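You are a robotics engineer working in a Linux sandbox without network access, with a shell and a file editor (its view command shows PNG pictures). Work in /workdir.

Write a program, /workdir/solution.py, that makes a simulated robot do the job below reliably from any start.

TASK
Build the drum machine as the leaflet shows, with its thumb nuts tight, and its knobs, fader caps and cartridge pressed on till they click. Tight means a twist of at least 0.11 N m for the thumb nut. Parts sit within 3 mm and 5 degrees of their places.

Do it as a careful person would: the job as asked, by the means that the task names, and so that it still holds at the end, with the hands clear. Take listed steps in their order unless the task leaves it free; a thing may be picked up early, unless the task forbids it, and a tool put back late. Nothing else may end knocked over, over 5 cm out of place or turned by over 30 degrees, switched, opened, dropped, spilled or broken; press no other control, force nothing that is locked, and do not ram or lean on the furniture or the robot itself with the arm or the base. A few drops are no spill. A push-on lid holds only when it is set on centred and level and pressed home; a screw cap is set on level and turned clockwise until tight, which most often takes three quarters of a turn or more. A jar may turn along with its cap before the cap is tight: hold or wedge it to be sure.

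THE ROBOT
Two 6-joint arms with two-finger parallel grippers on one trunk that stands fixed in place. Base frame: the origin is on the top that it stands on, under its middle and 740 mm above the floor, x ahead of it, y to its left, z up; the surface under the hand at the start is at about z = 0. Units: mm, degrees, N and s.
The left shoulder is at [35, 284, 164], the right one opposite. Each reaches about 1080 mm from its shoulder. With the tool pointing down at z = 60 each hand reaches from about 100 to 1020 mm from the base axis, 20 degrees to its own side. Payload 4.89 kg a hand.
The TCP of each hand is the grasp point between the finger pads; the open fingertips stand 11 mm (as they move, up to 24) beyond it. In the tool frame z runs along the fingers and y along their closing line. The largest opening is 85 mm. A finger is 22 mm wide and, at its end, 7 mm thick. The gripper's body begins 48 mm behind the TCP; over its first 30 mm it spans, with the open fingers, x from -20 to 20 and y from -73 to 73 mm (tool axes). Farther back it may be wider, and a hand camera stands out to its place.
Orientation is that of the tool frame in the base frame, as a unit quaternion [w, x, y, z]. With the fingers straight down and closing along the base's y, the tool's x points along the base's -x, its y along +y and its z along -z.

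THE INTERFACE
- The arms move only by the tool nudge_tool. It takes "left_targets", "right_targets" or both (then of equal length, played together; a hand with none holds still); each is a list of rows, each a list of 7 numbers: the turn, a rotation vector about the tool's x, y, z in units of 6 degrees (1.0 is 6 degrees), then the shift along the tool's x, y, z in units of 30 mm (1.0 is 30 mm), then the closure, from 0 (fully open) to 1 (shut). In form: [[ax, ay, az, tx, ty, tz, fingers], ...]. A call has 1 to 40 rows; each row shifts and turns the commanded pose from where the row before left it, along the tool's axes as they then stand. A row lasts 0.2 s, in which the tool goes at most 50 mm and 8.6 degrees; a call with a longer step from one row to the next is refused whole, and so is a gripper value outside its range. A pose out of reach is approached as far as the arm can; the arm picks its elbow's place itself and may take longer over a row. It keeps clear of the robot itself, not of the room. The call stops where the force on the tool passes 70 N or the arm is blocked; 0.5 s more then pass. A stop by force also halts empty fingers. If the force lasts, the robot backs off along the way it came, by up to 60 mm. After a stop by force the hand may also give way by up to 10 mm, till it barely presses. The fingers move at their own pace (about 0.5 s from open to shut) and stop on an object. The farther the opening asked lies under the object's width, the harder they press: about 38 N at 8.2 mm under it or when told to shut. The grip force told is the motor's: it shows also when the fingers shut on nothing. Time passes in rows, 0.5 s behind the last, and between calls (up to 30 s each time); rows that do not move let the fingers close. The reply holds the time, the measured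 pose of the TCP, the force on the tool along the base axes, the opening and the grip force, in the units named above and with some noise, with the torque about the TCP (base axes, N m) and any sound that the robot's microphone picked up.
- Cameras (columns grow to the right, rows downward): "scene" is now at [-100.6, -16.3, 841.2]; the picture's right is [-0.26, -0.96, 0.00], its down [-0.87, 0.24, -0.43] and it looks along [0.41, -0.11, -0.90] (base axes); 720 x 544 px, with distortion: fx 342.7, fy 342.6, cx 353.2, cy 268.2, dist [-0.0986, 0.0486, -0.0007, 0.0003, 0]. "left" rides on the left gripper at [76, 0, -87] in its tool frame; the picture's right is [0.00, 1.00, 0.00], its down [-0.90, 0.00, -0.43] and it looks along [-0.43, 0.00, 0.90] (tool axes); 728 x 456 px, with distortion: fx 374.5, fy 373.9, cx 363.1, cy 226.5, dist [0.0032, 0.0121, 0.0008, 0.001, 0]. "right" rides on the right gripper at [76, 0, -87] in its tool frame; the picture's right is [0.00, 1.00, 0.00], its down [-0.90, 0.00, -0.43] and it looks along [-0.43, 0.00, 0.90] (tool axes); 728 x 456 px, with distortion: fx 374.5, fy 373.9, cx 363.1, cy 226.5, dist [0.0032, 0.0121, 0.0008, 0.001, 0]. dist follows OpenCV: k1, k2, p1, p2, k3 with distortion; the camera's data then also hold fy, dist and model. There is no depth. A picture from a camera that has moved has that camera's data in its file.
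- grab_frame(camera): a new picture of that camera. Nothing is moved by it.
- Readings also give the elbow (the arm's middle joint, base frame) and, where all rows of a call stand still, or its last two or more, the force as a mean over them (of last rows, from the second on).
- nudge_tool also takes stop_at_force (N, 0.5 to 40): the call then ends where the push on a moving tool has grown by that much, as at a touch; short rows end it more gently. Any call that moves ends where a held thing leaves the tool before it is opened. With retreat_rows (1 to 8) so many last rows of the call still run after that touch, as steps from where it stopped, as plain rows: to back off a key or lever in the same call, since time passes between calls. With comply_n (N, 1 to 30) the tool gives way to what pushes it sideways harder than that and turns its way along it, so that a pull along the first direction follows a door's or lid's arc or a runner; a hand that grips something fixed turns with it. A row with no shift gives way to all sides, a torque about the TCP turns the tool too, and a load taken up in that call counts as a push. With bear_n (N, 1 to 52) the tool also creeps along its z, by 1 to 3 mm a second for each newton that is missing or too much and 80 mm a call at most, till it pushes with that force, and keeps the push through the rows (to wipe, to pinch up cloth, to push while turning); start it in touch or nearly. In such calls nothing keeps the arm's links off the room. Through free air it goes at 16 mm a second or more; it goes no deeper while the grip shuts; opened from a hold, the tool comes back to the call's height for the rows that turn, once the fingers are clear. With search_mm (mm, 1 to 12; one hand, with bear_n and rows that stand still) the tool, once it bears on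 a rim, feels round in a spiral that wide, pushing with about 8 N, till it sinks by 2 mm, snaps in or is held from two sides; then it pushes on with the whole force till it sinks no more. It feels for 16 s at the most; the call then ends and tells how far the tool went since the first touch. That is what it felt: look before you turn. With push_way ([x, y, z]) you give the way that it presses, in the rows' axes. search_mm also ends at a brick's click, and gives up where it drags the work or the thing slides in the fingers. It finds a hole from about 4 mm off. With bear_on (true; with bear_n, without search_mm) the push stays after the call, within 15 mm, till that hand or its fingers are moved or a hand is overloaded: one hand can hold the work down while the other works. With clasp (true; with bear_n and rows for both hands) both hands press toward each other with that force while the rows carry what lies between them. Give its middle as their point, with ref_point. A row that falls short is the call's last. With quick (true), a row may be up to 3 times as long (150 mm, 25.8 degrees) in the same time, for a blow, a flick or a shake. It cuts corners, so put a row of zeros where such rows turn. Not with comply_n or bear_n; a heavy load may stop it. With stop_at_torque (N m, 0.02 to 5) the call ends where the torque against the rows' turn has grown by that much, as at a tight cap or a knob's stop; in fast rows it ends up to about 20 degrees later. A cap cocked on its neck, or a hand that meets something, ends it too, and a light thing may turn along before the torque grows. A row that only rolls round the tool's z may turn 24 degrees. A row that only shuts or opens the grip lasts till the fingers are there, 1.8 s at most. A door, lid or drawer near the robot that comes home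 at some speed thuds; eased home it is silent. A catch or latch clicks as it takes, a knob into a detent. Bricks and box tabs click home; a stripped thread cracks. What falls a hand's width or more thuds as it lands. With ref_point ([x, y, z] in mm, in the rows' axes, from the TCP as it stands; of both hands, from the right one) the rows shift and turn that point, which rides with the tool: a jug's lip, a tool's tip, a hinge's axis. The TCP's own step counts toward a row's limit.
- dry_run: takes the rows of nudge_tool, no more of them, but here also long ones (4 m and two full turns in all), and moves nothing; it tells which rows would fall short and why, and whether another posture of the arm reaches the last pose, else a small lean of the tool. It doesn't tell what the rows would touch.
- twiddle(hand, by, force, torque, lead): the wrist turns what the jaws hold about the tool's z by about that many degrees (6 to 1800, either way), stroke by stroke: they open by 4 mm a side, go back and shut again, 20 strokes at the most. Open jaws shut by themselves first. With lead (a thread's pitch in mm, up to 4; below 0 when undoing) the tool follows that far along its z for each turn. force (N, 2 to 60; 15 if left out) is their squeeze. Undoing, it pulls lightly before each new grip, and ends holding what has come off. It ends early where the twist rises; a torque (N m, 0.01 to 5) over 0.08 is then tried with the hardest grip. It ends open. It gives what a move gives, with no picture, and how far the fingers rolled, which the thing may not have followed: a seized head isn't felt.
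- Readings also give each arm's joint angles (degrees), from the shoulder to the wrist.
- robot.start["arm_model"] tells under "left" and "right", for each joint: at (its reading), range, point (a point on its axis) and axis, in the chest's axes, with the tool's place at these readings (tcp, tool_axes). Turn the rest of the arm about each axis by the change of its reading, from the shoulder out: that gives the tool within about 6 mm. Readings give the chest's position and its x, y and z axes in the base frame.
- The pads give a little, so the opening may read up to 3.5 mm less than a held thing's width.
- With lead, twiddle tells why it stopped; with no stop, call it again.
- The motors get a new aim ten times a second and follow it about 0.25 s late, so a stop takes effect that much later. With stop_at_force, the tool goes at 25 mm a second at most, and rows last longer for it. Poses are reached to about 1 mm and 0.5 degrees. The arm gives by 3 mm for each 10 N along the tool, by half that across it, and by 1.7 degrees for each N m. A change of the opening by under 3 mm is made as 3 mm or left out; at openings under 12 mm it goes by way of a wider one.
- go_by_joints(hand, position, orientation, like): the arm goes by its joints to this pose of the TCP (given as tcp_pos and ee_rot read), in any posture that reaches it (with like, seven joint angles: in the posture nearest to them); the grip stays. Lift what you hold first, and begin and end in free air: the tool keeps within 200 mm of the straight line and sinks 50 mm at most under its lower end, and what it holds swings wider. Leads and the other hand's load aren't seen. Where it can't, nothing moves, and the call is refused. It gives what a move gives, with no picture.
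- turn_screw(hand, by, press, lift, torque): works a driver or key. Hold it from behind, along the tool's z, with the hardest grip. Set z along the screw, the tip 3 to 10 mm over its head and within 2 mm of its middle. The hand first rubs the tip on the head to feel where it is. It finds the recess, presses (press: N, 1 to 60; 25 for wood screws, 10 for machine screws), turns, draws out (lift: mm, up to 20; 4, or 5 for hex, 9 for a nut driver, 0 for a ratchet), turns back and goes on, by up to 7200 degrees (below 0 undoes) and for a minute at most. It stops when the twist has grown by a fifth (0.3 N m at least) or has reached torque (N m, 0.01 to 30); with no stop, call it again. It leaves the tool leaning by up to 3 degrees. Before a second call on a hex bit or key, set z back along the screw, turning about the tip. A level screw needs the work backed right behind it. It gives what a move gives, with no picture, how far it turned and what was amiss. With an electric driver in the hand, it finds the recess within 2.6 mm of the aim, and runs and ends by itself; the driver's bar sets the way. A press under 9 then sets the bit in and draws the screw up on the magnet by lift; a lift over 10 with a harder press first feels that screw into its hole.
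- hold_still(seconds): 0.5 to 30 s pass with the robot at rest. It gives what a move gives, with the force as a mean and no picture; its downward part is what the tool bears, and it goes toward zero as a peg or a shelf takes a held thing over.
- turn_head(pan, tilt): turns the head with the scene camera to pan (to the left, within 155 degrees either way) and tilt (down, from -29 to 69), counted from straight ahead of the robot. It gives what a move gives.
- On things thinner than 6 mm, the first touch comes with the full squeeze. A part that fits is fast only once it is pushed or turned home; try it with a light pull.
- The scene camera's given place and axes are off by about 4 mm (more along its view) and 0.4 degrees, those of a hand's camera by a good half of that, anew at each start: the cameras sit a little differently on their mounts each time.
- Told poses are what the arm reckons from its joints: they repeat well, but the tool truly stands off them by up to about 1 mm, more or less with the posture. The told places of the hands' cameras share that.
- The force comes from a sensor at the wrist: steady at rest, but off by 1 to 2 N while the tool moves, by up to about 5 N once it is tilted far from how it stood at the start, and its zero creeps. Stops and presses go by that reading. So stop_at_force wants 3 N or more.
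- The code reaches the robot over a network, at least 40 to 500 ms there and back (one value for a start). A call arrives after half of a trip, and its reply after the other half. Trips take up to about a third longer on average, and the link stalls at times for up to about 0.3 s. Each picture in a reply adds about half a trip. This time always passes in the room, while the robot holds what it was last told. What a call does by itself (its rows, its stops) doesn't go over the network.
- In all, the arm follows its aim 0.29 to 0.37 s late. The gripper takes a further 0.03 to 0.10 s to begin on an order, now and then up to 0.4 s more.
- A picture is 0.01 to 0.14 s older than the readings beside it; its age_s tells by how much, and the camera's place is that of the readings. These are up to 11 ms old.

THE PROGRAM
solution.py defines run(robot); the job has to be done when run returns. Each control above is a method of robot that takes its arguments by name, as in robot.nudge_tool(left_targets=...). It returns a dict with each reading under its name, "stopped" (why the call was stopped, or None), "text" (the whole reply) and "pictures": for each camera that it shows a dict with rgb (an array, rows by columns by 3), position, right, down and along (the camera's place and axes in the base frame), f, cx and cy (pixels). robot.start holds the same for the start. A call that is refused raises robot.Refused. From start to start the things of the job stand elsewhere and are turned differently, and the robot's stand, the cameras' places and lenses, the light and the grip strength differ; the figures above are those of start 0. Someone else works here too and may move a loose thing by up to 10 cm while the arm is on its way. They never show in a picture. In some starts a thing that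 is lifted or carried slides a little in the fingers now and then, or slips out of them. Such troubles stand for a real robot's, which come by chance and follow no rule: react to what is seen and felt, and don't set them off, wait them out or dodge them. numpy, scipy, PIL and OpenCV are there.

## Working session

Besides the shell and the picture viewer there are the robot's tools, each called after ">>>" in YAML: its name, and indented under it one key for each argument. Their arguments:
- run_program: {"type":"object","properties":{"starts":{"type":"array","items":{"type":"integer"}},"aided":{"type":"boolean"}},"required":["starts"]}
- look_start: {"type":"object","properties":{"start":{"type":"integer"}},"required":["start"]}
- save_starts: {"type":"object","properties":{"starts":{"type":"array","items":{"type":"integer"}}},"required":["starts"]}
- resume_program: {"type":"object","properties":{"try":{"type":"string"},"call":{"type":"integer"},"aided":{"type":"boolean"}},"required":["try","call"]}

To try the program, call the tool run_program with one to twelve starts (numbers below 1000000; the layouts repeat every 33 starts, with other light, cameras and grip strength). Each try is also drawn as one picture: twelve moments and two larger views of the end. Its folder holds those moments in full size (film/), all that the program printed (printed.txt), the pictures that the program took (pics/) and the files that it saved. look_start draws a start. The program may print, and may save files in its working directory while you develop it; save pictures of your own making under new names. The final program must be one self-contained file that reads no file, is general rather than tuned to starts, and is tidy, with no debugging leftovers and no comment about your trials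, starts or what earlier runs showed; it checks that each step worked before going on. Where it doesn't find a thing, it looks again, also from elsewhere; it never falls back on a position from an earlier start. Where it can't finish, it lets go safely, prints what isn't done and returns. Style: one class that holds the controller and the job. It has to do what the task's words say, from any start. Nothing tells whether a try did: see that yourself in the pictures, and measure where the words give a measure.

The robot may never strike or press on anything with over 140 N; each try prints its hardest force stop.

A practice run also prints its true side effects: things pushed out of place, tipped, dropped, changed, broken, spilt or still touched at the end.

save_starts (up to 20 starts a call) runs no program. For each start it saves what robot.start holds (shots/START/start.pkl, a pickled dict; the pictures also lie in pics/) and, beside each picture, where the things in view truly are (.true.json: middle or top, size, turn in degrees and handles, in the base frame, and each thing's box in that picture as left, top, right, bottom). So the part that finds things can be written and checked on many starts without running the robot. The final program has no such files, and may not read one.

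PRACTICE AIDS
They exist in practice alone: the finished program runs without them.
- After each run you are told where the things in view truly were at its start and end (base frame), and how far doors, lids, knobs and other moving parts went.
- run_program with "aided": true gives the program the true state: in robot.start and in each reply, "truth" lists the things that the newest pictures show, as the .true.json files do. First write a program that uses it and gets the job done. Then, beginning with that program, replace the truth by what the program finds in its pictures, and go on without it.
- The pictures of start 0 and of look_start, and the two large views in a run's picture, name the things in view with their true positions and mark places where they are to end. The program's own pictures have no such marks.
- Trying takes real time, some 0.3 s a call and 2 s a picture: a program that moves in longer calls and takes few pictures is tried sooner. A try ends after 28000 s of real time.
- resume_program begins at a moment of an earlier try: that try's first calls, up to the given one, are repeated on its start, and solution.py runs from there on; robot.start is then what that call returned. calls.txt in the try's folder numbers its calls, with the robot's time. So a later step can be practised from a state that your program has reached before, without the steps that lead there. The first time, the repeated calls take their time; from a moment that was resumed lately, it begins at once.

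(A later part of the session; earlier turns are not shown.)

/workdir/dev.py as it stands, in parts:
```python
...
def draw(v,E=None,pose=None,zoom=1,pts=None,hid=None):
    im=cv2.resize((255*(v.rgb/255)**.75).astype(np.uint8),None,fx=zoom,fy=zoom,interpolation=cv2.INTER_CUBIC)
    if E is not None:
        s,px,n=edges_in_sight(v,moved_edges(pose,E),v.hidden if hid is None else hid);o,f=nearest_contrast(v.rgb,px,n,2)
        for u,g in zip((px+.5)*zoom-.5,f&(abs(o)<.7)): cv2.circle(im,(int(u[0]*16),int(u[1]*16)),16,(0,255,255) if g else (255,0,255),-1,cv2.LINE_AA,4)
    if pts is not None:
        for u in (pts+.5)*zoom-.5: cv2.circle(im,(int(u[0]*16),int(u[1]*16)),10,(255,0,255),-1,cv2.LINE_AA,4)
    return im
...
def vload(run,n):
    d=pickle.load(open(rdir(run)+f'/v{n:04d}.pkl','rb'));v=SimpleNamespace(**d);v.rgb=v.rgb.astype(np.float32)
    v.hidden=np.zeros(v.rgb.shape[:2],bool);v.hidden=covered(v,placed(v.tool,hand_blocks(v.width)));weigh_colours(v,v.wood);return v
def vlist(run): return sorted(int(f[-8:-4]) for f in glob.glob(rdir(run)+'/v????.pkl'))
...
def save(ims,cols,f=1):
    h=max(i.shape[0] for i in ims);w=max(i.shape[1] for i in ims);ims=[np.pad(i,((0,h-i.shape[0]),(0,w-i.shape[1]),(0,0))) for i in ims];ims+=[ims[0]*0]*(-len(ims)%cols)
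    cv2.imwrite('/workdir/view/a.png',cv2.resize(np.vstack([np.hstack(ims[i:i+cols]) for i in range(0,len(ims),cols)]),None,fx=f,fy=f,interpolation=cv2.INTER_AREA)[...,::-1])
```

>>> run_program:
  starts: [112,113,114,115,116,117,118,119,120,121,122,123]

```text
start 112: the program ran to its end; ended at 1650 s after 493 calls; force stops 0; side effects: none; picture: runs/040_start112/film.png
truly, at the start (base frame, mm): drum machine case middle [306.0, -269.0, 25.0], turned -92.0 degrees; red pad middle [366.0, -61.0, 15.0], turned -7.0 degrees; red pad middle [173.0, 164.0, 15.0], turned 90.0 degrees; yellow pad middle [455.0, -49.0, 15.0], turned 13.0 degrees; yellow pad middle [399.0, 111.0, 15.0], turned -101.0 degrees; green pad middle [146.0, -95.0, 15.0], turned -136.0 degrees; green pad middle [449.0, -258.0, 15.0], turned 135.0 degrees; blue pad middle [487.0, -133.0, 15.0], turned -110.0 degrees; blue pad middle [539.0, 45.0, 15.0], turned 143.0 degrees; top panel middle [110.0, -708.0, 18.0], turned -90.0 degrees; thumb nut middle [121.0, -173.0, 8.0], turned 169.0 degrees; thumb nut middle [107.0, -34.0, 8.0], turned -130.0 degrees; thumb nut middle [156.0, -8.0, 8.0], turned 166.0 degrees; thumb nut middle [214.0, -19.0, 8.0], turned -19.0 degrees; red knob middle [603.0, -26.0, 9.0], turned 77.0 degrees; yellow knob middle [284.0, -69.0, 9.0], turned -176.0 degrees
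truly, at the end (base frame, mm): drum machine case middle [305.0, -268.0, 25.0], turned -92.0 degrees; red pad middle [297.0, -175.0, 29.0], turned -2.0 degrees; red pad middle [253.0, -174.0, 29.0], turned 88.0 degrees; yellow pad middle [296.0, -220.0, 29.0], turned -2.0 degrees; yellow pad middle [251.0, -218.0, 29.0], turned -92.0 degrees; green pad middle [294.0, -263.0, 29.0], turned 178.0 degrees; green pad middle [250.0, -262.0, 29.0], turned 88.0 degrees; blue pad middle [249.0, -306.0, 29.0], turned -92.0 degrees; blue pad middle [293.0, -307.0, 29.0], turned 88.0 degrees; top panel middle [305.0, -267.0, 52.0], turned -92.0 degrees; thumb nut middle [239.0, -136.0, 44.0], turned 137.0 degrees; thumb nut middle [371.0, -400.0, 44.0], turned -153.0 degrees; thumb nut middle [379.0, -140.0, 44.0], turned 99.0 degrees; thumb nut middle [231.0, -396.0, 44.0], turned -52.0 degrees; red knob middle [358.0, -177.0, 47.0], turned 45.0 degrees; yellow knob middle [356.0, -221.0, 47.0], turned 172.0 degrees
The drum machine is built.

start 113: the program ran to its end; ended at 1719 s after 541 calls; force stops 0; side effects: none; picture: runs/040_start113/film.png
truly, at the start (base frame, mm): drum machine case middle [305.0, -236.0, 25.0], turned -99.0 degrees; red pad middle [148.0, 203.0, 15.0], turned -48.0 degrees; red pad middle [132.0, 135.0, 15.0], turned 56.0 degrees; yellow pad middle [343.0, 184.0, 15.0], turned 98.0 degrees; yellow pad middle [293.0, 11.0, 15.0], turned 18.0 degrees; green pad middle [464.0, -90.0, 15.0], turned -117.0 degrees; green pad middle [53.0, -140.0, 15.0], turned 14.0 degrees; blue pad middle [198.0, 82.0, 15.0], turned -23.0 degrees; blue pad middle [559.0, 127.0, 15.0], turned 75.0 degrees; top panel middle [377.0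, -619.0, 18.0], turned 162.0 degrees; thumb nut middle [462.0, -27.0, 8.0], turned 131.0 degrees; thumb nut middle [447.0, 55.0, 8.0], turned -33.0 degrees; thumb nut middle [562.0, 60.0, 8.0], turned -125.0 degrees; thumb nut middle [373.0, -23.0, 8.0], turned -143.0 degrees; red knob middle [209.0, -22.0, 9.0], turned -87.0 degrees; yellow knob middle [475.0, 154.0, 9.0], turned -21.0 degrees
truly, at the end (base frame, mm): drum machine case middle [304.0, -236.0, 25.0], turned -99.0 degrees; red pad middle [308.0, -144.0, 29.0], turned -99.0 degrees; red pad middle [264.0, -137.0, 29.0], turned -9.0 degrees; yellow pad middle [257.0, -181.0, 29.0], turned 81.0 degrees; yellow pad middle [301.0, -187.0, 29.0], turned -9.0 degrees; green pad middle [251.0, -224.0, 29.0], turned -99.0 degrees; green pad middle [294.0, -230.0, 29.0], turned -9.0 degrees; blue pad middle [288.0, -274.0, 29.0], turned -99.0 degrees; blue pad middle [244.0, -267.0, 29.0], turned -9.0 degrees; top panel middle [305.0, -237.0, 52.0], turned -99.0 degrees; thumb nut middle [215.0, -354.0, 44.0], turned 71.0 degrees; thumb nut middle [394.0, -119.0, 44.0], turned -88.0 degrees; thumb nut middle [255.0, -97.0, 44.0], turned 155.0 degrees; thumb nut middle [353.0, -376.0, 44.0], turned 165.0 degrees; red knob middle [368.0, -153.0, 47.0], turned -86.0 degrees; yellow knob middle [361.0, -197.0, 47.0], turned -60.0 degrees
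The drum machine is built.

start 114: the program ran to its end; ended at 1763 s after 489 calls; force stops 0; side effects: none; picture: runs/040_start114/film.png
truly, at the start (base frame, mm): drum machine case middle [319.0, -270.0, 25.0], turned -92.0 degrees; red pad middle [159.0, -77.0, 15.0], turned -130.0 degrees; red pad middle [89.0, 99.0, 15.0], turned 123.0 degrees; yellow pad middle [182.0, -207.0, 15.0], turned 33.0 degrees; yellow pad middle [303.0, 74.0, 15.0], turned -99.0 degrees; green pad middle [337.0, 180.0, 15.0], turned -137.0 degrees; green pad middle [402.0, 116.0, 15.0], turned 95.0 degrees; blue pad middle [404.0, -9.0, 15.0], turned -104.0 degrees; blue pad middle [146.0, 170.0, 15.0], turned 79.0 degrees; top panel middle [208.0, -643.0, 18.0], turned -143.0 degrees; thumb nut middle [502.0, -39.0, 8.0], turned 67.0 degrees; thumb nut middle [280.0, -24.0, 8.0], turned -103.0 degrees; thumb nut middle [480.0, -126.0, 8.0], turned 84.0 degrees; thumb nut middle [198.0, 80.0, 8.0], turned -56.0 degrees; red knob middle [168.0, 8.0, 9.0], turned -26.0 degrees; yellow knob middle [193.0, 128.0, 9.0], turned -179.0 degrees
truly, at the end (base frame, mm): drum machine case middle [318.0, -268.0, 25.0], turned -92.0 degrees; red pad middle [266.0, -174.0, 29.0], turned 178.0 degrees; red pad middle [311.0, -175.0, 29.0], turned 88.0 degrees; yellow pad middle [265.0, -217.0, 29.0], turned -2.0 degrees; yellow pad middle [309.0, -219.0, 29.0], turned -92.0 degrees; green pad middle [307.0, -263.0, 29.0], turned 178.0 degrees; green pad middle [263.0, -262.0, 29.0], turned 88.0 degrees; blue pad middle [306.0, -307.0, 29.0], turned -92.0 degrees; blue pad middle [262.0, -305.0, 29.0], turned 89.0 degrees; top panel middle [318.0, -267.0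, 52.0], turned -92.0 degrees; thumb nut middle [243.0, -395.0, 44.0], turned 3.0 degrees; thumb nut middle [383.0, -400.0, 44.0], turned -143.0 degrees; thumb nut middle [392.0, -140.0, 44.0], turned 64.0 degrees; thumb nut middle [253.0, -135.0, 44.0], turned -98.0 degrees; red knob middle [371.0, -177.0, 47.0], turned -18.0 degrees; yellow knob middle [370.0, -221.0, 47.0], turned 170.0 degrees
The drum machine is built.

start 115: the program ran to its end; ended at 1546 s after 493 calls; force stops 0; side effects: none; picture: runs/040_start115/film.png
truly, at the start (base frame, mm): drum machine case middle [269.0, -122.0, 25.0], turned -85.0 degrees; red pad middle [468.0, 177.0, 15.0], turned 124.0 degrees; red pad middle [398.0, 120.0, 15.0], turned 68.0 degrees; yellow pad middle [-1.0, 131.0, 15.0], turned -75.0 degrees; yellow pad middle [95.0, 57.0, 15.0], turned -109.0 degrees; green pad middle [370.0, 186.0, 15.0], turned 81.0 degrees; green pad middle [117.0, -248.0, 15.0], turned 145.0 degrees; blue pad middle [334.0, 103.0, 15.0], turned 15.0 degrees; blue pad middle [119.0, -148.0, 15.0], turned -173.0 degrees; top panel middle [302.0, -478.0, 18.0], turned -100.0 degrees; thumb nut middle [418.0, -70.0, 8.0], turned 123.0 degrees; thumb nut middle [396.0, 48.0, 8.0], turned -32.0 degrees; thumb nut middle [220.0, 97.0, 8.0], turned 109.0 degrees; thumb nut middle [546.0, 180.0, 8.0], turned -131.0 degrees; red knob middle [376.0, 260.0, 9.0], turned -59.0 degrees; yellow knob middle [121.0, 229.0, 9.0], turned 164.0 degrees
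truly, at the end (base frame, mm): drum machine case middle [266.0, -122.0, 25.0], turned -86.0 degrees; red pad middle [206.0, -33.0, 29.0], turned 93.0 degrees; red pad middle [250.0, -30.0, 29.0], turned 94.0 degrees; yellow pad middle [208.0, -78.0, 29.0], turned -86.0 degrees; yellow pad middle [252.0, -74.0, 29.0], turned -176.0 degrees; green pad middle [211.0, -121.0, 29.0], turned 3.0 degrees; green pad middle [256.0, -118.0, 29.0], turned -176.0 degrees; blue pad middle [215.0, -165.0, 29.0], turned 4.0 degrees; blue pad middle [259.0, -163.0, 29.0], turned -176.0 degrees; top panel middle [266.0, -122.0, 52.0], turned -86.0 degrees; thumb nut middle [327.0, 13.0, 44.0], turned 101.0 degrees; thumb nut middle [188.0, 3.0, 44.0], turned -91.0 degrees; thumb nut middle [206.0, -256.0, 44.0], turned 52.0 degrees; thumb nut middle [345.0, -247.0, 44.0], turned 149.0 degrees; red knob middle [310.0, -27.0, 47.0], turned -105.0 degrees; yellow knob middle [313.0, -71.0, 47.0], turned 119.0 degrees
The drum machine is built.

start 116: the program ran to its end; ended at 1681 s after 554 calls; force stops 0; side effects: none; picture: runs/040_start116/film.png
truly, at the start (base frame, mm): drum machine case middle [313.0, -100.0, 25.0], turned -90.0 degrees; red pad middle [133.0, -32.0, 15.0], turned -35.0 degrees; red pad middle [336.0, 334.0, 15.0], turned -131.0 degrees; yellow pad middle [364.0, 122.0, 15.0], turned -148.0 degrees; green pad middle [129.0, 129.0, 15.0], turned 61.0 degrees; green pad middle [367.0, 198.0, 15.0], turned 64.0 degrees; blue pad middle [163.0, 49.0, 15.0], turned -85.0 degrees; blue pad middle [473.0, 144.0, 15.0], turned -140.0 degrees; top panel middle [352.0, -436.0, 18.0], turned -15.0 degrees; thumb nut middle [277.0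, 254.0, 8.0], turned 3.0 degrees; thumb nut middle [80.0, 35.0, 8.0], turned 129.0 degrees; thumb nut middle [295.0, 95.0, 8.0], turned 22.0 degrees; red knob middle [501.0, 63.0, 9.0], turned -63.0 degrees; yellow knob middle [422.0, 189.0, 9.0], turned 0.0 degrees; green knob middle [451.0, 271.0, 9.0], turned -117.0 degrees; blue knob middle [20.0, 135.0, 9.0], turned 48.0 degrees
truly, at the end (base frame, mm): drum machine case middle [310.0, -101.0, 25.0], turned -89.0 degrees; red pad middle [298.0, -9.0, 29.0], turned -89.0 degrees; red pad middle [255.0, -9.0, 29.0], turned 1.0 degrees; yellow pad middle [255.0, -53.0, 29.0], turned -179.0 degrees; yellow pad middle [299.0, -52.0, 29.0], turned 91.0 degrees; green pad middle [299.0, -97.0, 29.0], turned 1.0 degrees; green pad middle [256.0, -97.0, 29.0], turned 91.0 degrees; blue pad middle [256.0, -141.0, 29.0], turned -89.0 degrees; blue pad middle [300.0, -141.0, 29.0], turned -179.0 degrees; top panel middle [311.0, -101.0, 52.0], turned -89.0 degrees; thumb nut middle [242.0, -231.0, 44.0], turned -59.0 degrees; thumb nut middle [382.0, -230.0, 44.0], turned 147.0 degrees; thumb nut middle [379.0, 30.0, 44.0], turned -5.0 degrees; thumb nut middle [239.0, 29.0, 44.0], turned 90.0 degrees; red knob middle [360.0, -8.0, 47.0], turned -49.0 degrees; yellow knob middle [360.0, -52.0, 47.0], turned -11.0 degrees
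The drum machine is built.

start 117: the program ran to its end; ended at 1765 s after 546 calls; force stops 0; side effects: none; picture: runs/040_start117/film.png
truly, at the start (base frame, mm): drum machine case middle [333.0, -294.0, 25.0], turned -90.0 degrees; red pad middle [131.0, 67.0, 15.0], turned 13.0 degrees; red pad middle [420.0, -35.0, 15.0], turned 164.0 degrees; yellow pad middle [197.0, -212.0, 15.0], turned 51.0 degrees; yellow pad middle [471.0, -235.0, 15.0], turned -15.0 degrees; green pad middle [472.0, 30.0, 15.0], turned -21.0 degrees; green pad middle [117.0, -117.0, 15.0], turned -37.0 degrees; blue pad middle [195.0, -98.0, 15.0], turned -100.0 degrees; blue pad middle [321.0, -67.0, 15.0], turned -94.0 degrees; top panel middle [261.0, -665.0, 18.0], turned -166.0 degrees; thumb nut middle [342.0, 20.0, 8.0], turned 165.0 degrees; thumb nut middle [416.0, 40.0, 8.0], turned -79.0 degrees; thumb nut middle [253.0, 0.0, 8.0], turned 3.0 degrees; red knob middle [384.0, 141.0, 9.0], turned 160.0 degrees; yellow knob middle [463.0, -135.0, 9.0], turned -64.0 degrees; green knob middle [159.0, -52.0, 9.0], turned 6.0 degrees
truly, at the end (base frame, mm): drum machine case middle [331.0, -293.0, 25.0], turned -90.0 degrees; red pad middle [277.0, -201.0, 29.0], turned 0.0 degrees; red pad middle [321.0, -201.0, 29.0], turned 180.0 degrees; yellow pad middle [320.0, -246.0, 29.0], turned 90.0 degrees; yellow pad middle [276.0, -245.0, 29.0], turned 0.0 degrees; green pad middle [275.0, -289.0, 29.0], turned -90.0 degrees; green pad middle [320.0, -289.0, 29.0], turned 0.0 degrees; blue pad middle [320.0, -334.0, 29.0], turned -91.0 degrees; blue pad middle [275.0, -333.0, 29.0], turned -90.0 degrees; top panel middle [331.0, -294.0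, 52.0], turned -90.0 degrees; thumb nut middle [262.0, -163.0, 44.0], turned 37.0 degrees; thumb nut middle [260.0, -423.0, 44.0], turned 102.0 degrees; thumb nut middle [400.0, -424.0, 44.0], turned 177.0 degrees; thumb nut middle [402.0, -164.0, 44.0], turned -63.0 degrees; red knob middle [381.0, -202.0, 47.0], turned 132.0 degrees; yellow knob middle [381.0, -246.0, 47.0], turned -78.0 degrees
The drum machine is built.

start 118: the program ran to its end; ended at 1570 s after 502 calls; force stops 0; side effects: none; picture: runs/040_start118/film.png
truly, at the start (base frame, mm): drum machine case middle [194.0, -162.0, 25.0], turned 8.0 degrees; red pad middle [318.0, 299.0, 15.0], turned 6.0 degrees; red pad middle [316.0, -2.0, 15.0], turned 7.0 degrees; yellow pad middle [392.0, 125.0, 15.0], turned 137.0 degrees; green pad middle [377.0, 245.0, 15.0], turned -132.0 degrees; green pad middle [470.0, -121.0, 15.0], turned 175.0 degrees; blue pad middle [571.0, 206.0, 15.0], turned 52.0 degrees; top panel middle [322.0, -427.0, 18.0], turned -12.0 degrees; thumb nut middle [434.0, 2.0, 8.0], turned 125.0 degrees; thumb nut middle [175.0, 168.0, 8.0], turned -127.0 degrees; thumb nut middle [288.0, 166.0, 8.0], turned -36.0 degrees; thumb nut middle [225.0, 306.0, 8.0], turned -19.0 degrees; red knob middle [417.0, -132.0, 9.0], turned 120.0 degrees; yellow knob middle [496.0, 101.0, 9.0], turned -130.0 degrees; green knob middle [325.0, 114.0, 9.0], turned 73.0 degrees; blue knob middle [37.0, 129.0, 9.0], turned -160.0 degrees
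truly, at the end (base frame, mm): drum machine case middle [193.0, -163.0, 25.0], turned 8.0 degrees; red pad middle [104.0, -187.0, 29.0], turned -82.0 degrees; red pad middle [110.0, -230.0, 29.0], turned 8.0 degrees; yellow pad middle [147.0, -181.0, 29.0], turned 98.0 degrees; yellow pad middle [153.0, -225.0, 29.0], turned -172.0 degrees; green pad middle [197.0, -218.0, 29.0], turned -172.0 degrees; green pad middle [191.0, -175.0, 29.0], turned -172.0 degrees; blue pad middle [235.0, -169.0, 29.0], turned 8.0 degrees; blue pad middle [240.0, -212.0, 29.0], turned 98.0 degrees; top panel middle [194.0, -164.0, 52.0], turned 8.0 degrees; thumb nut middle [74.0, -251.0, 44.0], turned 40.0 degrees; thumb nut middle [332.0, -215.0, 44.0], turned 151.0 degrees; thumb nut middle [55.0, -112.0, 44.0], turned -64.0 degrees; thumb nut middle [312.0, -76.0, 44.0], turned -79.0 degrees; red knob middle [95.0, -127.0, 47.0], turned 89.0 degrees; yellow knob middle [139.0, -121.0, 47.0], turned 177.0 degrees
The drum machine is built.

start 119: the program ran to its end; ended at 860 s after 331 calls; force stops 0; side effects: none; picture: runs/040_start119/film.png
truly, at the start (base frame, mm): drum machine case middle [313.0, -200.0, 25.0], turned -90.0 degrees; red pad middle [349.0, 168.0, 15.0], turned -136.0 degrees; red pad middle [187.0, -91.0, 15.0], turned -11.0 degrees; yellow pad middle [235.0, 9.0, 15.0], turned -10.0 degrees; yellow pad middle [45.0, 204.0, 15.0], turned -84.0 degrees; green pad middle [605.0, 106.0, 15.0], turned 162.0 degrees; green pad middle [474.0, -219.0, 15.0], turned -138.0 degrees; blue pad middle [249.0, 124.0, 15.0], turned -52.0 degrees; blue pad middle [165.0, 64.0, 15.0], turned 39.0 degrees; top panel middle [261.0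, -564.0, 18.0], turned 92.0 degrees; thumb nut middle [445.0, 92.0, 8.0], turned -57.0 degrees; thumb nut middle [520.0, 179.0, 8.0], turned 144.0 degrees; thumb nut middle [349.0, 38.0, 8.0], turned 24.0 degrees; thumb nut middle [189.0, 0.0, 8.0], turned -13.0 degrees; red knob middle [133.0, -37.0, 9.0], turned -25.0 degrees; yellow knob middle [140.0, -217.0, 9.0], turned -158.0 degrees
truly, at the end (base frame, mm): drum machine case middle [306.0, -185.0, 25.0], turned -81.0 degrees; red pad middle [280.0, -97.0, 29.0], turned -171.0 degrees; red pad middle [237.0, -103.0, 29.0], turned 9.0 degrees; yellow pad middle [288.0, -140.0, 29.0], turned 9.0 degrees; yellow pad middle [244.0, -146.0, 29.0], turned -81.0 degrees; green pad middle [295.0, -183.0, 29.0], turned -171.0 degrees; green pad middle [251.0, -190.0, 29.0], turned -81.0 degrees; blue pad middle [302.0, -227.0, 29.0], turned -81.0 degrees; blue pad middle [258.0, -233.0, 29.0], turned 9.0 degrees; top panel middle [376.0, -191.0, 67.0], turned -87.0 degrees; thumb nut middle [445.0, 92.0, 8.0], turned -57.0 degrees; thumb nut middle [520.0, 179.0, 8.0], turned 144.0 degrees; thumb nut middle [349.0, 38.0, 8.0], turned 24.0 degrees; thumb nut middle [189.0, 0.0, 8.0], turned -13.0 degrees; red knob middle [133.0, -37.0, 9.0], turned -25.0 degrees; yellow knob middle [140.0, -217.0, 9.0], turned -158.0 degrees
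Stopped: the case was not found. Not done: panel, thumb nut, thumb nut, thumb nut, thumb nut, red knob, yellow knob, green knob, blue knob, fader cap, fader cap, cartridge.

start 120: the program ran to its end; ended at 1748 s after 548 calls; force stops 0; side effects: none; picture: runs/040_start120/film.png
truly, at the start (base frame, mm): drum machine case middle [316.0, -173.0, 25.0], turned -90.0 degrees; red pad middle [482.0, -149.0, 15.0], turned 122.0 degrees; red pad middle [288.0, 63.0, 15.0], turned -135.0 degrees; yellow pad middle [105.0, -165.0, 15.0], turned -175.0 degrees; yellow pad middle [276.0, 149.0, 15.0], turned -111.0 degrees; green pad middle [502.0, 140.0, 15.0], turned -11.0 degrees; green pad middle [418.0, 279.0, 15.0], turned 100.0 degrees; blue pad middle [139.0, 126.0, 15.0], turned -82.0 degrees; blue pad middle [351.0, 112.0, 15.0], turned -125.0 degrees; top panel middle [307.0, -515.0, 18.0], turned 87.0 degrees; thumb nut middle [455.0, -11.0, 8.0], turned -102.0 degrees; thumb nut middle [189.0, -89.0, 8.0], turned -112.0 degrees; thumb nut middle [50.0, 101.0, 8.0], turned -59.0 degrees; thumb nut middle [271.0, 282.0, 8.0], turned 49.0 degrees; red knob middle [477.0, 84.0, 9.0], turned -75.0 degrees; yellow knob middle [438.0, -90.0, 9.0], turned 12.0 degrees
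truly, at the end (base frame, mm): drum machine case middle [313.0, -173.0, 25.0], turned -90.0 degrees; red pad middle [301.0, -82.0, 29.0], turned 90.0 degrees; red pad middle [257.0, -81.0, 29.0], turned -180.0 degrees; yellow pad middle [302.0, -125.0, 29.0], turned -180.0 degrees; yellow pad middle [257.0, -126.0, 29.0], turned -180.0 degrees; green pad middle [301.0, -169.0, 29.0], turned -90.0 degrees; green pad middle [257.0, -169.0, 29.0], turned 90.0 degrees; blue pad middle [301.0, -214.0, 29.0], turned -90.0 degrees; blue pad middle [258.0, -213.0, 29.0], turned -180.0 degrees; top panel middle [313.0, -174.0, 52.0], turned -90.0 degrees; thumb nut middle [382.0, -43.0, 44.0], turned -144.0 degrees; thumb nut middle [243.0, -304.0, 44.0], turned -152.0 degrees; thumb nut middle [383.0, -303.0, 44.0], turned -85.0 degrees; thumb nut middle [242.0, -44.0, 44.0], turned 4.0 degrees; red knob middle [362.0, -81.0, 47.0], turned -67.0 degrees; yellow knob middle [363.0, -125.0, 47.0], turned 20.0 degrees
The drum machine is built.

start 121: the program ran to its end; ended at 1565 s after 527 calls; force stops 0; side effects: none; picture: runs/040_start121/film.png
truly, at the start (base frame, mm): drum machine case middle [318.0, -215.0, 25.0], turned -90.0 degrees; red pad middle [99.0, 234.0, 15.0], turned 149.0 degrees; red pad middle [139.0, -85.0, 15.0], turned 1.0 degrees; yellow pad middle [98.0, 139.0, 15.0], turned 67.0 degrees; yellow pad middle [423.0, 58.0, 15.0], turned 80.0 degrees; green pad middle [389.0, 222.0, 15.0], turned 23.0 degrees; green pad middle [327.0, 37.0, 15.0], turned -51.0 degrees; blue pad middle [575.0, 184.0, 15.0], turned -123.0 degrees; blue pad middle [304.0, 219.0, 15.0], turned 171.0 degrees; top panel middle [337.0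, -585.0, 18.0], turned -42.0 degrees; thumb nut middle [495.0, -56.0, 8.0], turned -143.0 degrees; thumb nut middle [86.0, -89.0, 8.0], turned 81.0 degrees; thumb nut middle [414.0, -4.0, 8.0], turned 8.0 degrees; thumb nut middle [235.0, 176.0, 8.0], turned 48.0 degrees; red knob middle [435.0, -187.0, 9.0], turned 59.0 degrees; yellow knob middle [510.0, 167.0, 9.0], turned 48.0 degrees
truly, at the end (base frame, mm): drum machine case middle [317.0, -215.0, 25.0], turned -90.0 degrees; red pad middle [307.0, -123.0, 29.0], turned 90.0 degrees; red pad middle [262.0, -123.0, 29.0], turned 1.0 degrees; yellow pad middle [307.0, -167.0, 29.0], turned 90.0 degrees; yellow pad middle [262.0, -167.0, 29.0], turned 91.0 degrees; green pad middle [262.0, -211.0, 29.0], turned 1.0 degrees; green pad middle [307.0, -211.0, 29.0], turned -90.0 degrees; blue pad middle [307.0, -255.0, 29.0], turned -180.0 degrees; blue pad middle [262.0, -255.0, 29.0], turned -180.0 degrees; top panel middle [318.0, -215.0, 52.0], turned -90.0 degrees; thumb nut middle [247.0, -85.0, 44.0], turned 156.0 degrees; thumb nut middle [388.0, -345.0, 44.0], turned 58.0 degrees; thumb nut middle [248.0, -345.0, 44.0], turned -52.0 degrees; thumb nut middle [387.0, -85.0, 44.0], turned -7.0 degrees; red knob middle [367.0, -123.0, 47.0], turned 52.0 degrees; yellow knob middle [367.0, -167.0, 47.0], turned 17.0 degrees
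The drum machine is built.

start 122: the program ran to its end; ended at 1810 s after 508 calls; force stops 0; side effects: none; picture: runs/040_start122/film.png
truly, at the start (base frame, mm): drum machine case middle [316.0, -265.0, 25.0], turned -94.0 degrees; red pad middle [125.0, -249.0, 15.0], turned -113.0 degrees; red pad middle [244.0, -67.0, 15.0], turned -58.0 degrees; yellow pad middle [220.0, 129.0, 15.0], turned 131.0 degrees; yellow pad middle [545.0, 115.0, 15.0], turned -156.0 degrees; green pad middle [274.0, 22.0, 15.0], turned -34.0 degrees; green pad middle [206.0, 58.0, 15.0], turned 163.0 degrees; blue pad middle [469.0, 40.0, 15.0], turned 0.0 degrees; blue pad middle [149.0, -137.0, 15.0], turned 33.0 degrees; top panel middle [266.0, -690.0, 18.0], turned -85.0 degrees; thumb nut middle [353.0, -54.0, 8.0], turned 110.0 degrees; thumb nut middle [381.0, -7.0, 8.0], turned -89.0 degrees; thumb nut middle [306.0, -29.0, 8.0], turned 122.0 degrees; thumb nut middle [417.0, -66.0, 8.0], turned 70.0 degrees; red knob middle [422.0, 58.0, 9.0], turned -21.0 degrees; yellow knob middle [478.0, -150.0, 9.0], turned 107.0 degrees
truly, at the end (base frame, mm): drum machine case middle [315.0, -264.0, 25.0], turned -93.0 degrees; red pad middle [266.0, -169.0, 29.0], turned -93.0 degrees; red pad middle [310.0, -172.0, 29.0], turned -94.0 degrees; yellow pad middle [263.0, -212.0, 29.0], turned 87.0 degrees; yellow pad middle [308.0, -216.0, 29.0], turned 176.0 degrees; green pad middle [305.0, -259.0, 29.0], turned -93.0 degrees; green pad middle [261.0, -256.0, 29.0], turned 87.0 degrees; blue pad middle [258.0, -300.0, 29.0], turned -4.0 degrees; blue pad middle [302.0, -303.0, 29.0], turned -4.0 degrees; top panel middle [315.0, -264.0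, 52.0], turned -94.0 degrees; thumb nut middle [393.0, -138.0, 44.0], turned 62.0 degrees; thumb nut middle [238.0, -390.0, 44.0], turned -154.0 degrees; thumb nut middle [378.0, -398.0, 44.0], turned 74.0 degrees; thumb nut middle [253.0, -130.0, 44.0], turned 21.0 degrees; red knob middle [371.0, -175.0, 47.0], turned -33.0 degrees; yellow knob middle [368.0, -219.0, 47.0], turned 93.0 degrees
The drum machine is built.

start 123: the program ran to its end; ended at 1630 s after 511 calls; force stops 0; side effects: none; picture: runs/040_start123/film.png
truly, at the start (base frame, mm): drum machine case middle [322.0, -125.0, 25.0], turned -89.0 degrees; red pad middle [275.0, 137.0, 15.0], turned 31.0 degrees; red pad middle [576.0, 179.0, 15.0], turned 108.0 degrees; yellow pad middle [153.0, -59.0, 15.0], turned 113.0 degrees; yellow pad middle [300.0, 275.0, 15.0], turned -63.0 degrees; green pad middle [235.0, 299.0, 15.0], turned -138.0 degrees; green pad middle [464.0, -19.0, 15.0], turned 176.0 degrees; blue pad middle [217.0, 136.0, 15.0], turned -111.0 degrees; blue pad middle [483.0, 282.0, 15.0], turned -18.0 degrees; top panel middle [336.0, -491.0, 18.0], turned -121.0 degrees; thumb nut middle [507.0, -158.0, 8.0], turned 161.0 degrees; thumb nut middle [376.0, 64.0, 8.0], turned 69.0 degrees; thumb nut middle [362.0, 206.0, 8.0], turned -171.0 degrees; thumb nut middle [206.0, 73.0, 8.0], turned 115.0 degrees; red knob middle [439.0, 155.0, 9.0], turned 155.0 degrees; yellow knob middle [108.0, 53.0, 9.0], turned -137.0 degrees
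truly, at the end (base frame, mm): drum machine case middle [319.0, -126.0, 25.0], turned -89.0 degrees; red pad middle [307.0, -34.0, 29.0], turned 1.0 degrees; red pad middle [263.0, -35.0, 29.0], turned -179.0 degrees; yellow pad middle [264.0, -79.0, 29.0], turned 90.0 degrees; yellow pad middle [308.0, -79.0, 29.0], turned -90.0 degrees; green pad middle [264.0, -123.0, 29.0], turned -179.0 degrees; green pad middle [308.0, -122.0, 29.0], turned -179.0 degrees; blue pad middle [309.0, -167.0, 29.0], turned -179.0 degrees; blue pad middle [265.0, -167.0, 29.0], turned 0.0 degrees; top panel middle [319.0, -127.0, 52.0], turned -89.0 degrees; thumb nut middle [390.0, -255.0, 44.0], turned 120.0 degrees; thumb nut middle [388.0, 4.0, 44.0], turned 24.0 degrees; thumb nut middle [248.0, 3.0, 44.0], turned 144.0 degrees; thumb nut middle [250.0, -257.0, 44.0], turned 35.0 degrees; red knob middle [368.0, -34.0, 47.0], turned 145.0 degrees; yellow knob middle [368.0, -78.0, 47.0], turned -166.0 degrees
The drum machine is built.
```

```bash
cd /workdir; awk '/^== 9 /{p=1} p' runs/040_start119/log.txt | cut -c1-175 | sed -E 's/stopped in row//; s/\((right|left) hand\)://; s/nudge //; s/array//g; s/ +/ /g' | head -90
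```

```text
== 9 panel #205 t=432 cpu=13
 panel #205 left [ 257.1 -563.4 -1.6 0. -0. 92.5] cost 7 [131.8 -22. 27.8 -4.3 0.1 -88.5]
 .206 r [-192.2, -281.7, 661.5] F [0.4, -0.7, -0.4] w 0.0 
 .207 r [-227.3, -287.1, 666.3] F [0.2, -0.7, 0.1] w 0.0 
 .208 l [288.6, -334.7, 244.4] F [-0.1, -0.6, -0.2] w 30.1 
 .209 l [288.7, -334.6, 244.3] F [0.1, -0.7, -0.2] w 30.1 
 .210 l [288.5, -334.7, 139.8] F [-0.3, -0.6, 0.7] w 30.1 
 .211 l [288.5, -334.7, 140.0] F [-0.1, -0.6, 0.7] w 30.1 
 .212 look l
 .213 l [272.7, -432.7, 139.3] F [0.4, 0.2, 0.5] w 30.1 
 .214 look l
 .215 l [278.1, -432.8, 124.8] F [-0.1, 0.2, 0.8] w 30.1 
 .216 l {'stop_at_force': 6.0} [277.7, -433.2, 33.9] F [0.4, -0.4, 0.3] w 30.1 
 .217 l [278.3, -432.0, 34.0] F [0.8, -0.2, 0.3] w 30.1 
 .218 l [278.2, -432.0, 34.0] F [0.9, -0.3, 0.2] w 14.7 
 .219 l {'stop_at_force': 4.0} [278.1, -432.1, 27.8] F [0.3, 0.2, 1.9] w 14.7 4 changed 
 .220 l [278.0, -432.1, 28.0] F [0.2, -0.3, 1.1] w 10.2 
 .221 l [318.3, -431.4, 112.4] F [0.0, 0.0, -3.2] w 10.2 
 .222 look l
 panel in hand #222 (([132.6, -20.9, 27.7, -4.2, -0.3, -88.4]), ([ 365.1, -9.1, 84.8, 0.4, -0. , -177.3])) []
 .223 l [353.0, -326.8, 112.5] F [0.3, -0.1, -3.2] w 10.2 
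 .224 look l
 panel in hand #224 (([132.5, -20.9, 27.4, -4.3, -0.3, -88.2]), ([ 260.1, 24.7, 84.7, -0.1, -0.2, -177.5])) []
 .225 l [474.9, -303.6, 112.4] F [0.1, -0.4, -3.0] w 10.2 
 .226 l [477.5, -307.4, 112.0] F [-0.4, -0.1, -3.4] w 10.2 
 .227 look l
 panel in hand #227 (([132.5, -20.9, 27.5, -4.8, 0.6, -86.4]), ([126.8, 32. , 83.1, -1.2, -0.5, 107.2])) []
 .228 l [371.4, -360.1, 113.3] F [-0.2, -1.3, -0.4] w 10.2 
 .229 l [291.8, -332.8, 113.3] F [1.3, -0.5, -0.9] w 10.2 
 .230 look l
 panel in hand #230 None []
 .231 l [291.7, -332.9, 193.1] F [0.0, 0.1, -3.8] w 10.9 
 .232 l [462.8, -344.0, 193.8] F [-0.2, -0.7, -3.4] w 10.9 
 .233 l [462.9, -344.0, 193.6] F [-0.3, -0.7, -3.4] w 10.9 
 .234 l [423.3, -275.1, 192.6] F [0.5, 0.1, -3.5] w 10.9 
 .235 l [317.3, -430.0, 193.2] F [0.3, 1.2, -2.8] w 10.9 
 .236 l {'stop_at_force': 6.19} [277.2, -431.4, 30.3] F [-0.2, 1.5, 2.4] w 9.9 
 .237 l [277.0, -431.0, 30.4] F [0.2, 0.1, 0.2] w 30.4 
 .238 l [277.0, -431.0, 30.4] F [0.2, 0.1, 0.4] w 30.4 
 .239 l [277.3, -431.4, 141.8] F [1.0, 0.3, -0.5] w 30.4 
 .240 l [277.3, -431.4, 141.7] F [0.7, 0.5, -0.5] w 30.4 
 !lay_panel #240 False [ 364.1 -50.5 0.1 0.1 -0.2 -177.4]
 panel #240 left [ 261.7 -563.7 0.2 0.1 -0.1 92.4] cost 7 [131.8 -22. 27.8 -4.3 0.1 -88.5]
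 .241 l [291.4, -332.2, 142.0] F [-0.1, 0.1, 0.6] w 30.4 
 .242 l [291.4, -332.3, 141.8] F [0.0, 0.2, 0.8] w 30.4 
 .243 look l
 .244 l [277.7, -431.6, 140.4] F [-0.1, 0.4, -0.1] w 30.4 
 .245 look l
 !take_panel FAILED #245
 panel #245 left [ 252.4 -562.1 0.5 0.2 -0.1 88.5] cost 7 [131.8 -22. 27.8 -4.3 0.1 -88.5]
 .246 l [291.4, -332.3, 141.1] F [-0.1, -0.7, -0.1] w 30.4 
 .247 look l
 .248 l [277.9, -431.8, 139.4] F [0.0, 0.1, 0.2] w 30.4 
 .249 look l
 .250 l [277.9, -431.5, 125.1] F [0.4, -0.4, 1.0] w 30.4 
 .251 l {'stop_at_force': 6.0} [278.3, -432.0, 34.0] F [-0.3, -0.1, 1.0] w 30.4 
 .252 l [278.4, -432.0, 34.1] F [-0.2, 0.0, 0.8] w 30.4 
 .253 l [277.4, -432.5, 34.2] F [0.2, 0.3, 1.0] w 30.4 
 .254 l [277.5, -432.5, 34.3] F [0.2, 0.1, 0.8] w 30.4 
 .255 l [277.9, -431.4, 34.1] F [0.0, -0.1, 0.6] w 15.4 
 .256 l {'stop_at_force': 4.0} [277.8, -431.7, 27.5] F [0.0, 0.0, 1.5] w 15.7 4 changed 
 .257 l [277.8, -431.7, 27.7] F [-0.1, 0.1, 0.4] w 10.2 
 .258 l [322.3, -430.2, 112.8] F [-0.3, 0.2, -3.7] w 10.2 
 .259 look l
 panel in hand #259 (([132.5, -20.8, 27.7, -4. , 0.1, -88.9]), ([362.7, -13.1, 86.1, -0.1, 0.4, 179. ])) []
 .260 l [359.0, -326.5, 112.1] F [-0.1, -0.1, -3.0] w 10.2 
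 .261 look l
 panel in hand #261 (([132.5, -20.8, 27.6, -4.1, 0.2, -88.4]), ([258.5, 22.2, 84.6, -0.1, -0.1, 178.6])) []
 .262 l [474.8, -308.6, 112.1] F [0.1, 0.4, -3.1] w 10.2 
 .263 l [477.2, -312.7, 112.6] F [0.3, 0.5, -2.7] w 10.2 
 .264 look l
 panel in hand #264 (([132.5, -20.7, 27.5, -4.6, 0.8, -86.8]), ([126.8, 31.2, 84.3, -0.5, -0.4, 105.1])) []
 .265 l [369.7, -359.7, 112.5] F [0.5, 0.1, -3.0] w 10.2 
 .266 l [291.4, -332.4, 111.6] F [0.7, 0.3, -3.1] w 10.2 
 .267 look l
 panel in hand #267 (([132.6, -20.8, 27.6, -4.7, 1.3, -86.7]), ([ 0.2, -0.3, 84.3, -0.2, 0.1, -0.2])) []
 .268 l [291.7, -331.9, 111.6] F [-0.1, -0.3, -2.4] w 10.2 
 .269 look l
 panel in hand #269 (([132.5, -20.8, 27.7, -4.7, 1.3, -86.6]), ([-0.3, 0.3, 84.4, 0.4, 0.1, -0.2])) []
 .270 l {'stop_at_force': 6.19} [291.7, -332.9, 82.0] F [-0.4, 0.7, -2.7] w 10.2 
 .271 l [292.4, -332.1, 81.1] F [0.0, 0.0, -2.4] w 10.2 
 .272 l [292.4, -332.1, 81.0] F [-0.2, 0.1, -2.4] w 10.2 
 .273 l [291.4, -332.0, 81.0] F [-0.2, 0.0, -2.4] w 10.2 
 .274 l {'stop_at_force': 6.19} [291.8, -333.1, 63.0] F [-0.1, 0.7, -1.0] w 10.2 13 changed 
 .275 look l
 panel in hand #275 (([132.3, -21. , 27.7, -3.6, 2.5, -86.8]), ([ 0.2, -0.2, 39.7, -0.4, 1.9, 0. ])) []
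 .276 l [292.6, -330.1, 111.3] F [0.6, 4.3, -3.6] w 10.2 
 .277 l [292.6, -330.2, 111.3] F [0.7, 4.1, -3.8] w 10.2 
 .278 look l
 panel in hand #278 None []
```

```bash
cd /workdir && for d in runs/040_*; do [ $d = runs/040_start119 ] && continue; echo "## $d"; grep -E '^ *!' $d/log.txt | grep -v -E '!case #[0-9]* True|!scout|take FAILED|!LOST|!fly' | sed -E 's/ +/ /g; s/array//g; s/stopped in row//; s/nudge //' | cut -c1-125 | head -12; done
```

```text
## runs/040_start112
## runs/040_start113
 !#291 l [560.8, 60.6, 107.5] F [0.3, -0.1, 0.2] w 0.0  5 (left hand): the held thing left the tool; the commanded pose is no
 !inspect #298-304 yellow nut [562.6 58.7 9. ] (([562.6, 57.7, 7.5]), 'tilt 54 low -0.9') []
 !pick_up #310 left True w 19.7 19 cost 5 lean 25 -> 29 goal tilt 0
 !inspect #317-323 yellow nut [280.6 125.7 9. ] (([281.5, 125.6, 6.7]), 'tilt 10 low -0.8') []
 !recover #323 True t=995 cpu=31
## runs/040_start114
## runs/040_start115
## runs/040_start116
 !lay_panel #219 False [335.1 39. 0.7 -0.1 0. 74.9]
 !#254 r [295.5, 95.2, 102.9] F [-0.1, 0.1, -0.1] w 0.0  5 (right hand): the held thing left the tool; the commanded pose is 
 !inspect #257-264 yellow nut [296.4 95. 9. ] (([295.4, 95.2, 5.6]), 'tilt 1 low -1.2') []
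 !recover #264 True t=529 cpu=35
## runs/040_start117
 !#81 r [471.5, -235.0, 126.6] F [-1.3, 0.0, -0.5] w 0.0  5 (right hand): the held thing left the tool; the commanded pose is
 !inspect #84-92 yellow pad [ 474. -234.6 9. ] (([ 471.9, -234.9, 12.4]), 'tilt 1 low 0.5') []
 !recover #92 True t=214 cpu=11
## runs/040_start118
## runs/040_start120
 !#47 r [201.0, 105.9, 126.0] F [0.2, -0.1, 0.1] w 0.0  5 (right hand): the held thing left the tool; the commanded pose is n
 !inspect #51-58 red pad [198.6 105.7 9. ] (([199.1, 106.3, 12.4]), 'tilt 1 low 0.6') []
 !recover #58 True t=138 cpu=10
## runs/040_start121
## runs/040_start122
## runs/040_start123
 !take_panel FAILED #194
```

```bash
cd /workdir && awk '/panel in hand #278/{p=1} p' runs/040_start119/log.txt | cut -c1-175 | sed -E 's/stopped in row//; s/\((right|left) hand\)://; s/nudge //; s/array//g; s/ +/ /g' | head -22; echo; awk '/^== 9 /{p=1} /lay_panel/{print;exit} p' runs/040_start116/log.txt | cut -c1-175 | sed -E 's/stopped in row//; s/\((right|left) hand\)://; s/nudge //; s/array//g; s/ +/ /g' | tail -22; cat > s1.py <<'EOF'
from dev import *
L=vlist('040_start119');print([n for n in L if n>220])
save([draw(vload('040_start119',n)) for n in (227,230,275,278,[n for n in L if n>278][0],[n for n in L if n>278][2])],2,0.8)
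EOF
python3 s1.py
```

```text
 panel in hand #278 None []
 .279 l [292.1, -330.1, 192.3] F [0.1, 0.3, -3.1] w 10.2 
 .280 l [292.1, -330.1, 192.3] F [0.0, 0.1, -3.0] w 10.2 
 .281 l [460.5, -341.6, 191.4] F [0.4, -1.1, -0.3] w 8.0 
 .282 l [460.5, -341.6, 191.3] F [0.6, -0.8, -0.8] w 8.0 
 !#283 l [446.8, -283.7, 196.3] F [1.7, -2.0, -0.3] w 0.0 34 the held thing left the tool; the commanded pose is now the measured one 
 !LOST #283 0.0 [ 446.8 -283.7 196.3 -4.4 1.4 -36.3]
 .284 l [448.0, -286.2, 199.5] F [4.5, -9.2, 5.0] w 30.1 
 .285 l [447.9, -286.0, 199.2] F [4.3, -8.8, 4.7] w 30.1 
 !lay_panel #285 False [362.9 -59.4 0.3 0.2 -0.2 178.7]
 panel #285 left [ 252.3 -562.5 0.3 0.2 -0.1 88.4] cost 7 [131.8 -22. 27.8 -4.3 0.1 -88.5]
 .286 l [290.6, -331.3, 140.7] F [0.2, 0.2, 0.5] w 30.1 
 .287 look l
 !case #287 False [ 313.4 -199.9 -0.4 -0. -0.1 -90.3] [ 313.4 -199.9 -0.4 -0. -0.1 -90.3]
 !take_panel FAILED #287
 .288 l [253.5, 317.5, 608.2] F [-0.1, -0.1, 0.2] w 30.1 
 .289 r [442.9, -42.1, 332.6] F [-0.4, -1.1, 0.1] w 0.0 
 .290 r [442.8, -42.0, 332.7] F [0.0, -1.1, 0.2] w 0.0 
 .291 r [439.9, -40.3, 329.7] F [-0.2, -0.8, -0.2] w 0.0 
 .292 look r
 !case #292 False [ 313.4 -199.9 -0.4 -0. -0.1 -90.3] [ 313.4 -199.9 -0.4 -0. -0.1 -90.3]
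 !scout #292 right [440 -40 0]

 .203 r {'stop_at_force': 4.0} [472.8, -489.6, 27.0] F [-0.4, 0.2, 1.5] w 14.8 4 changed 
 .204 r [472.7, -489.6, 27.2] F [-0.6, 0.8, 1.1] w 10.5 
 .205 r [475.6, -493.0, 112.7] F [0.2, 0.1, -3.6] w 10.5 
 .206 look r
 panel in hand #206 (([132.3, -21.6, 27.4, 3.8, -0.4, 91.2]), ([338.4, 40.2, 86.7, -0.2, 0.6, 75.2])) []
 .207 r [463.9, -396.6, 113.2] F [0.2, -0.5, -3.1] w 10.5 
 .208 look r
 panel in hand #208 (([132.3, -21.6, 27.2, 3.9, -0.3, 91.6]), ([241.2, 29.2, 86. , -0.1, -0. , 74.8])) []
 .209 r [405.0, -330.5, 112.6] F [-0.2, -0.1, -3.0] w 10.5 
 .210 look r
 panel in hand #210 (([132.3, -21.4, 27.1, 4.1, -0.6, 92.4]), ([121. , 15.6, 84.6, -0.4, -0.4, 44.2])) []
 .211 r [290.5, -233.1, 112.5] F [0.7, 0.0, -0.2] w 10.5 
 .212 look r
 panel in hand #212 None []
 .213 r [290.6, -233.4, 191.5] F [-0.1, 0.0, -3.3] w 10.8 
 .214 r [451.7, -354.6, 192.4] F [0.1, 0.7, -3.2] w 10.8 
 .215 r [476.5, -493.0, 192.7] F [-0.4, 0.6, -3.5] w 10.8 
 .216 r {'stop_at_force': 6.16} [475.0, -491.4, 31.9] F [0.2, 0.3, 1.1] w 8.5 35 change 
 .217 r {'stop_at_force': 6.16} [475.4, -491.5, 32.0] F [-0.8, 0.3, 0.6] w 8.5 3 changed 
 .218 r [475.5, -491.5, 32.0] F [-0.1, 0.0, 0.4] w 29.5 
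 .219 r [477.2, -491.8, 139.9] F [0.1, 0.0, -0.1] w 29.5 
 !lay_panel #219 False [335.1 39. 0.7 -0.1 0. 74.9]
[222, 224, 227, 230, 243, 245, 247, 249, 259, 261, 264, 267, 269, 275, 278, 287, 292, 295, 298, 302, 305, 308, 311, 314, 317, 319, 321, 323, 326, 329, 331]
```

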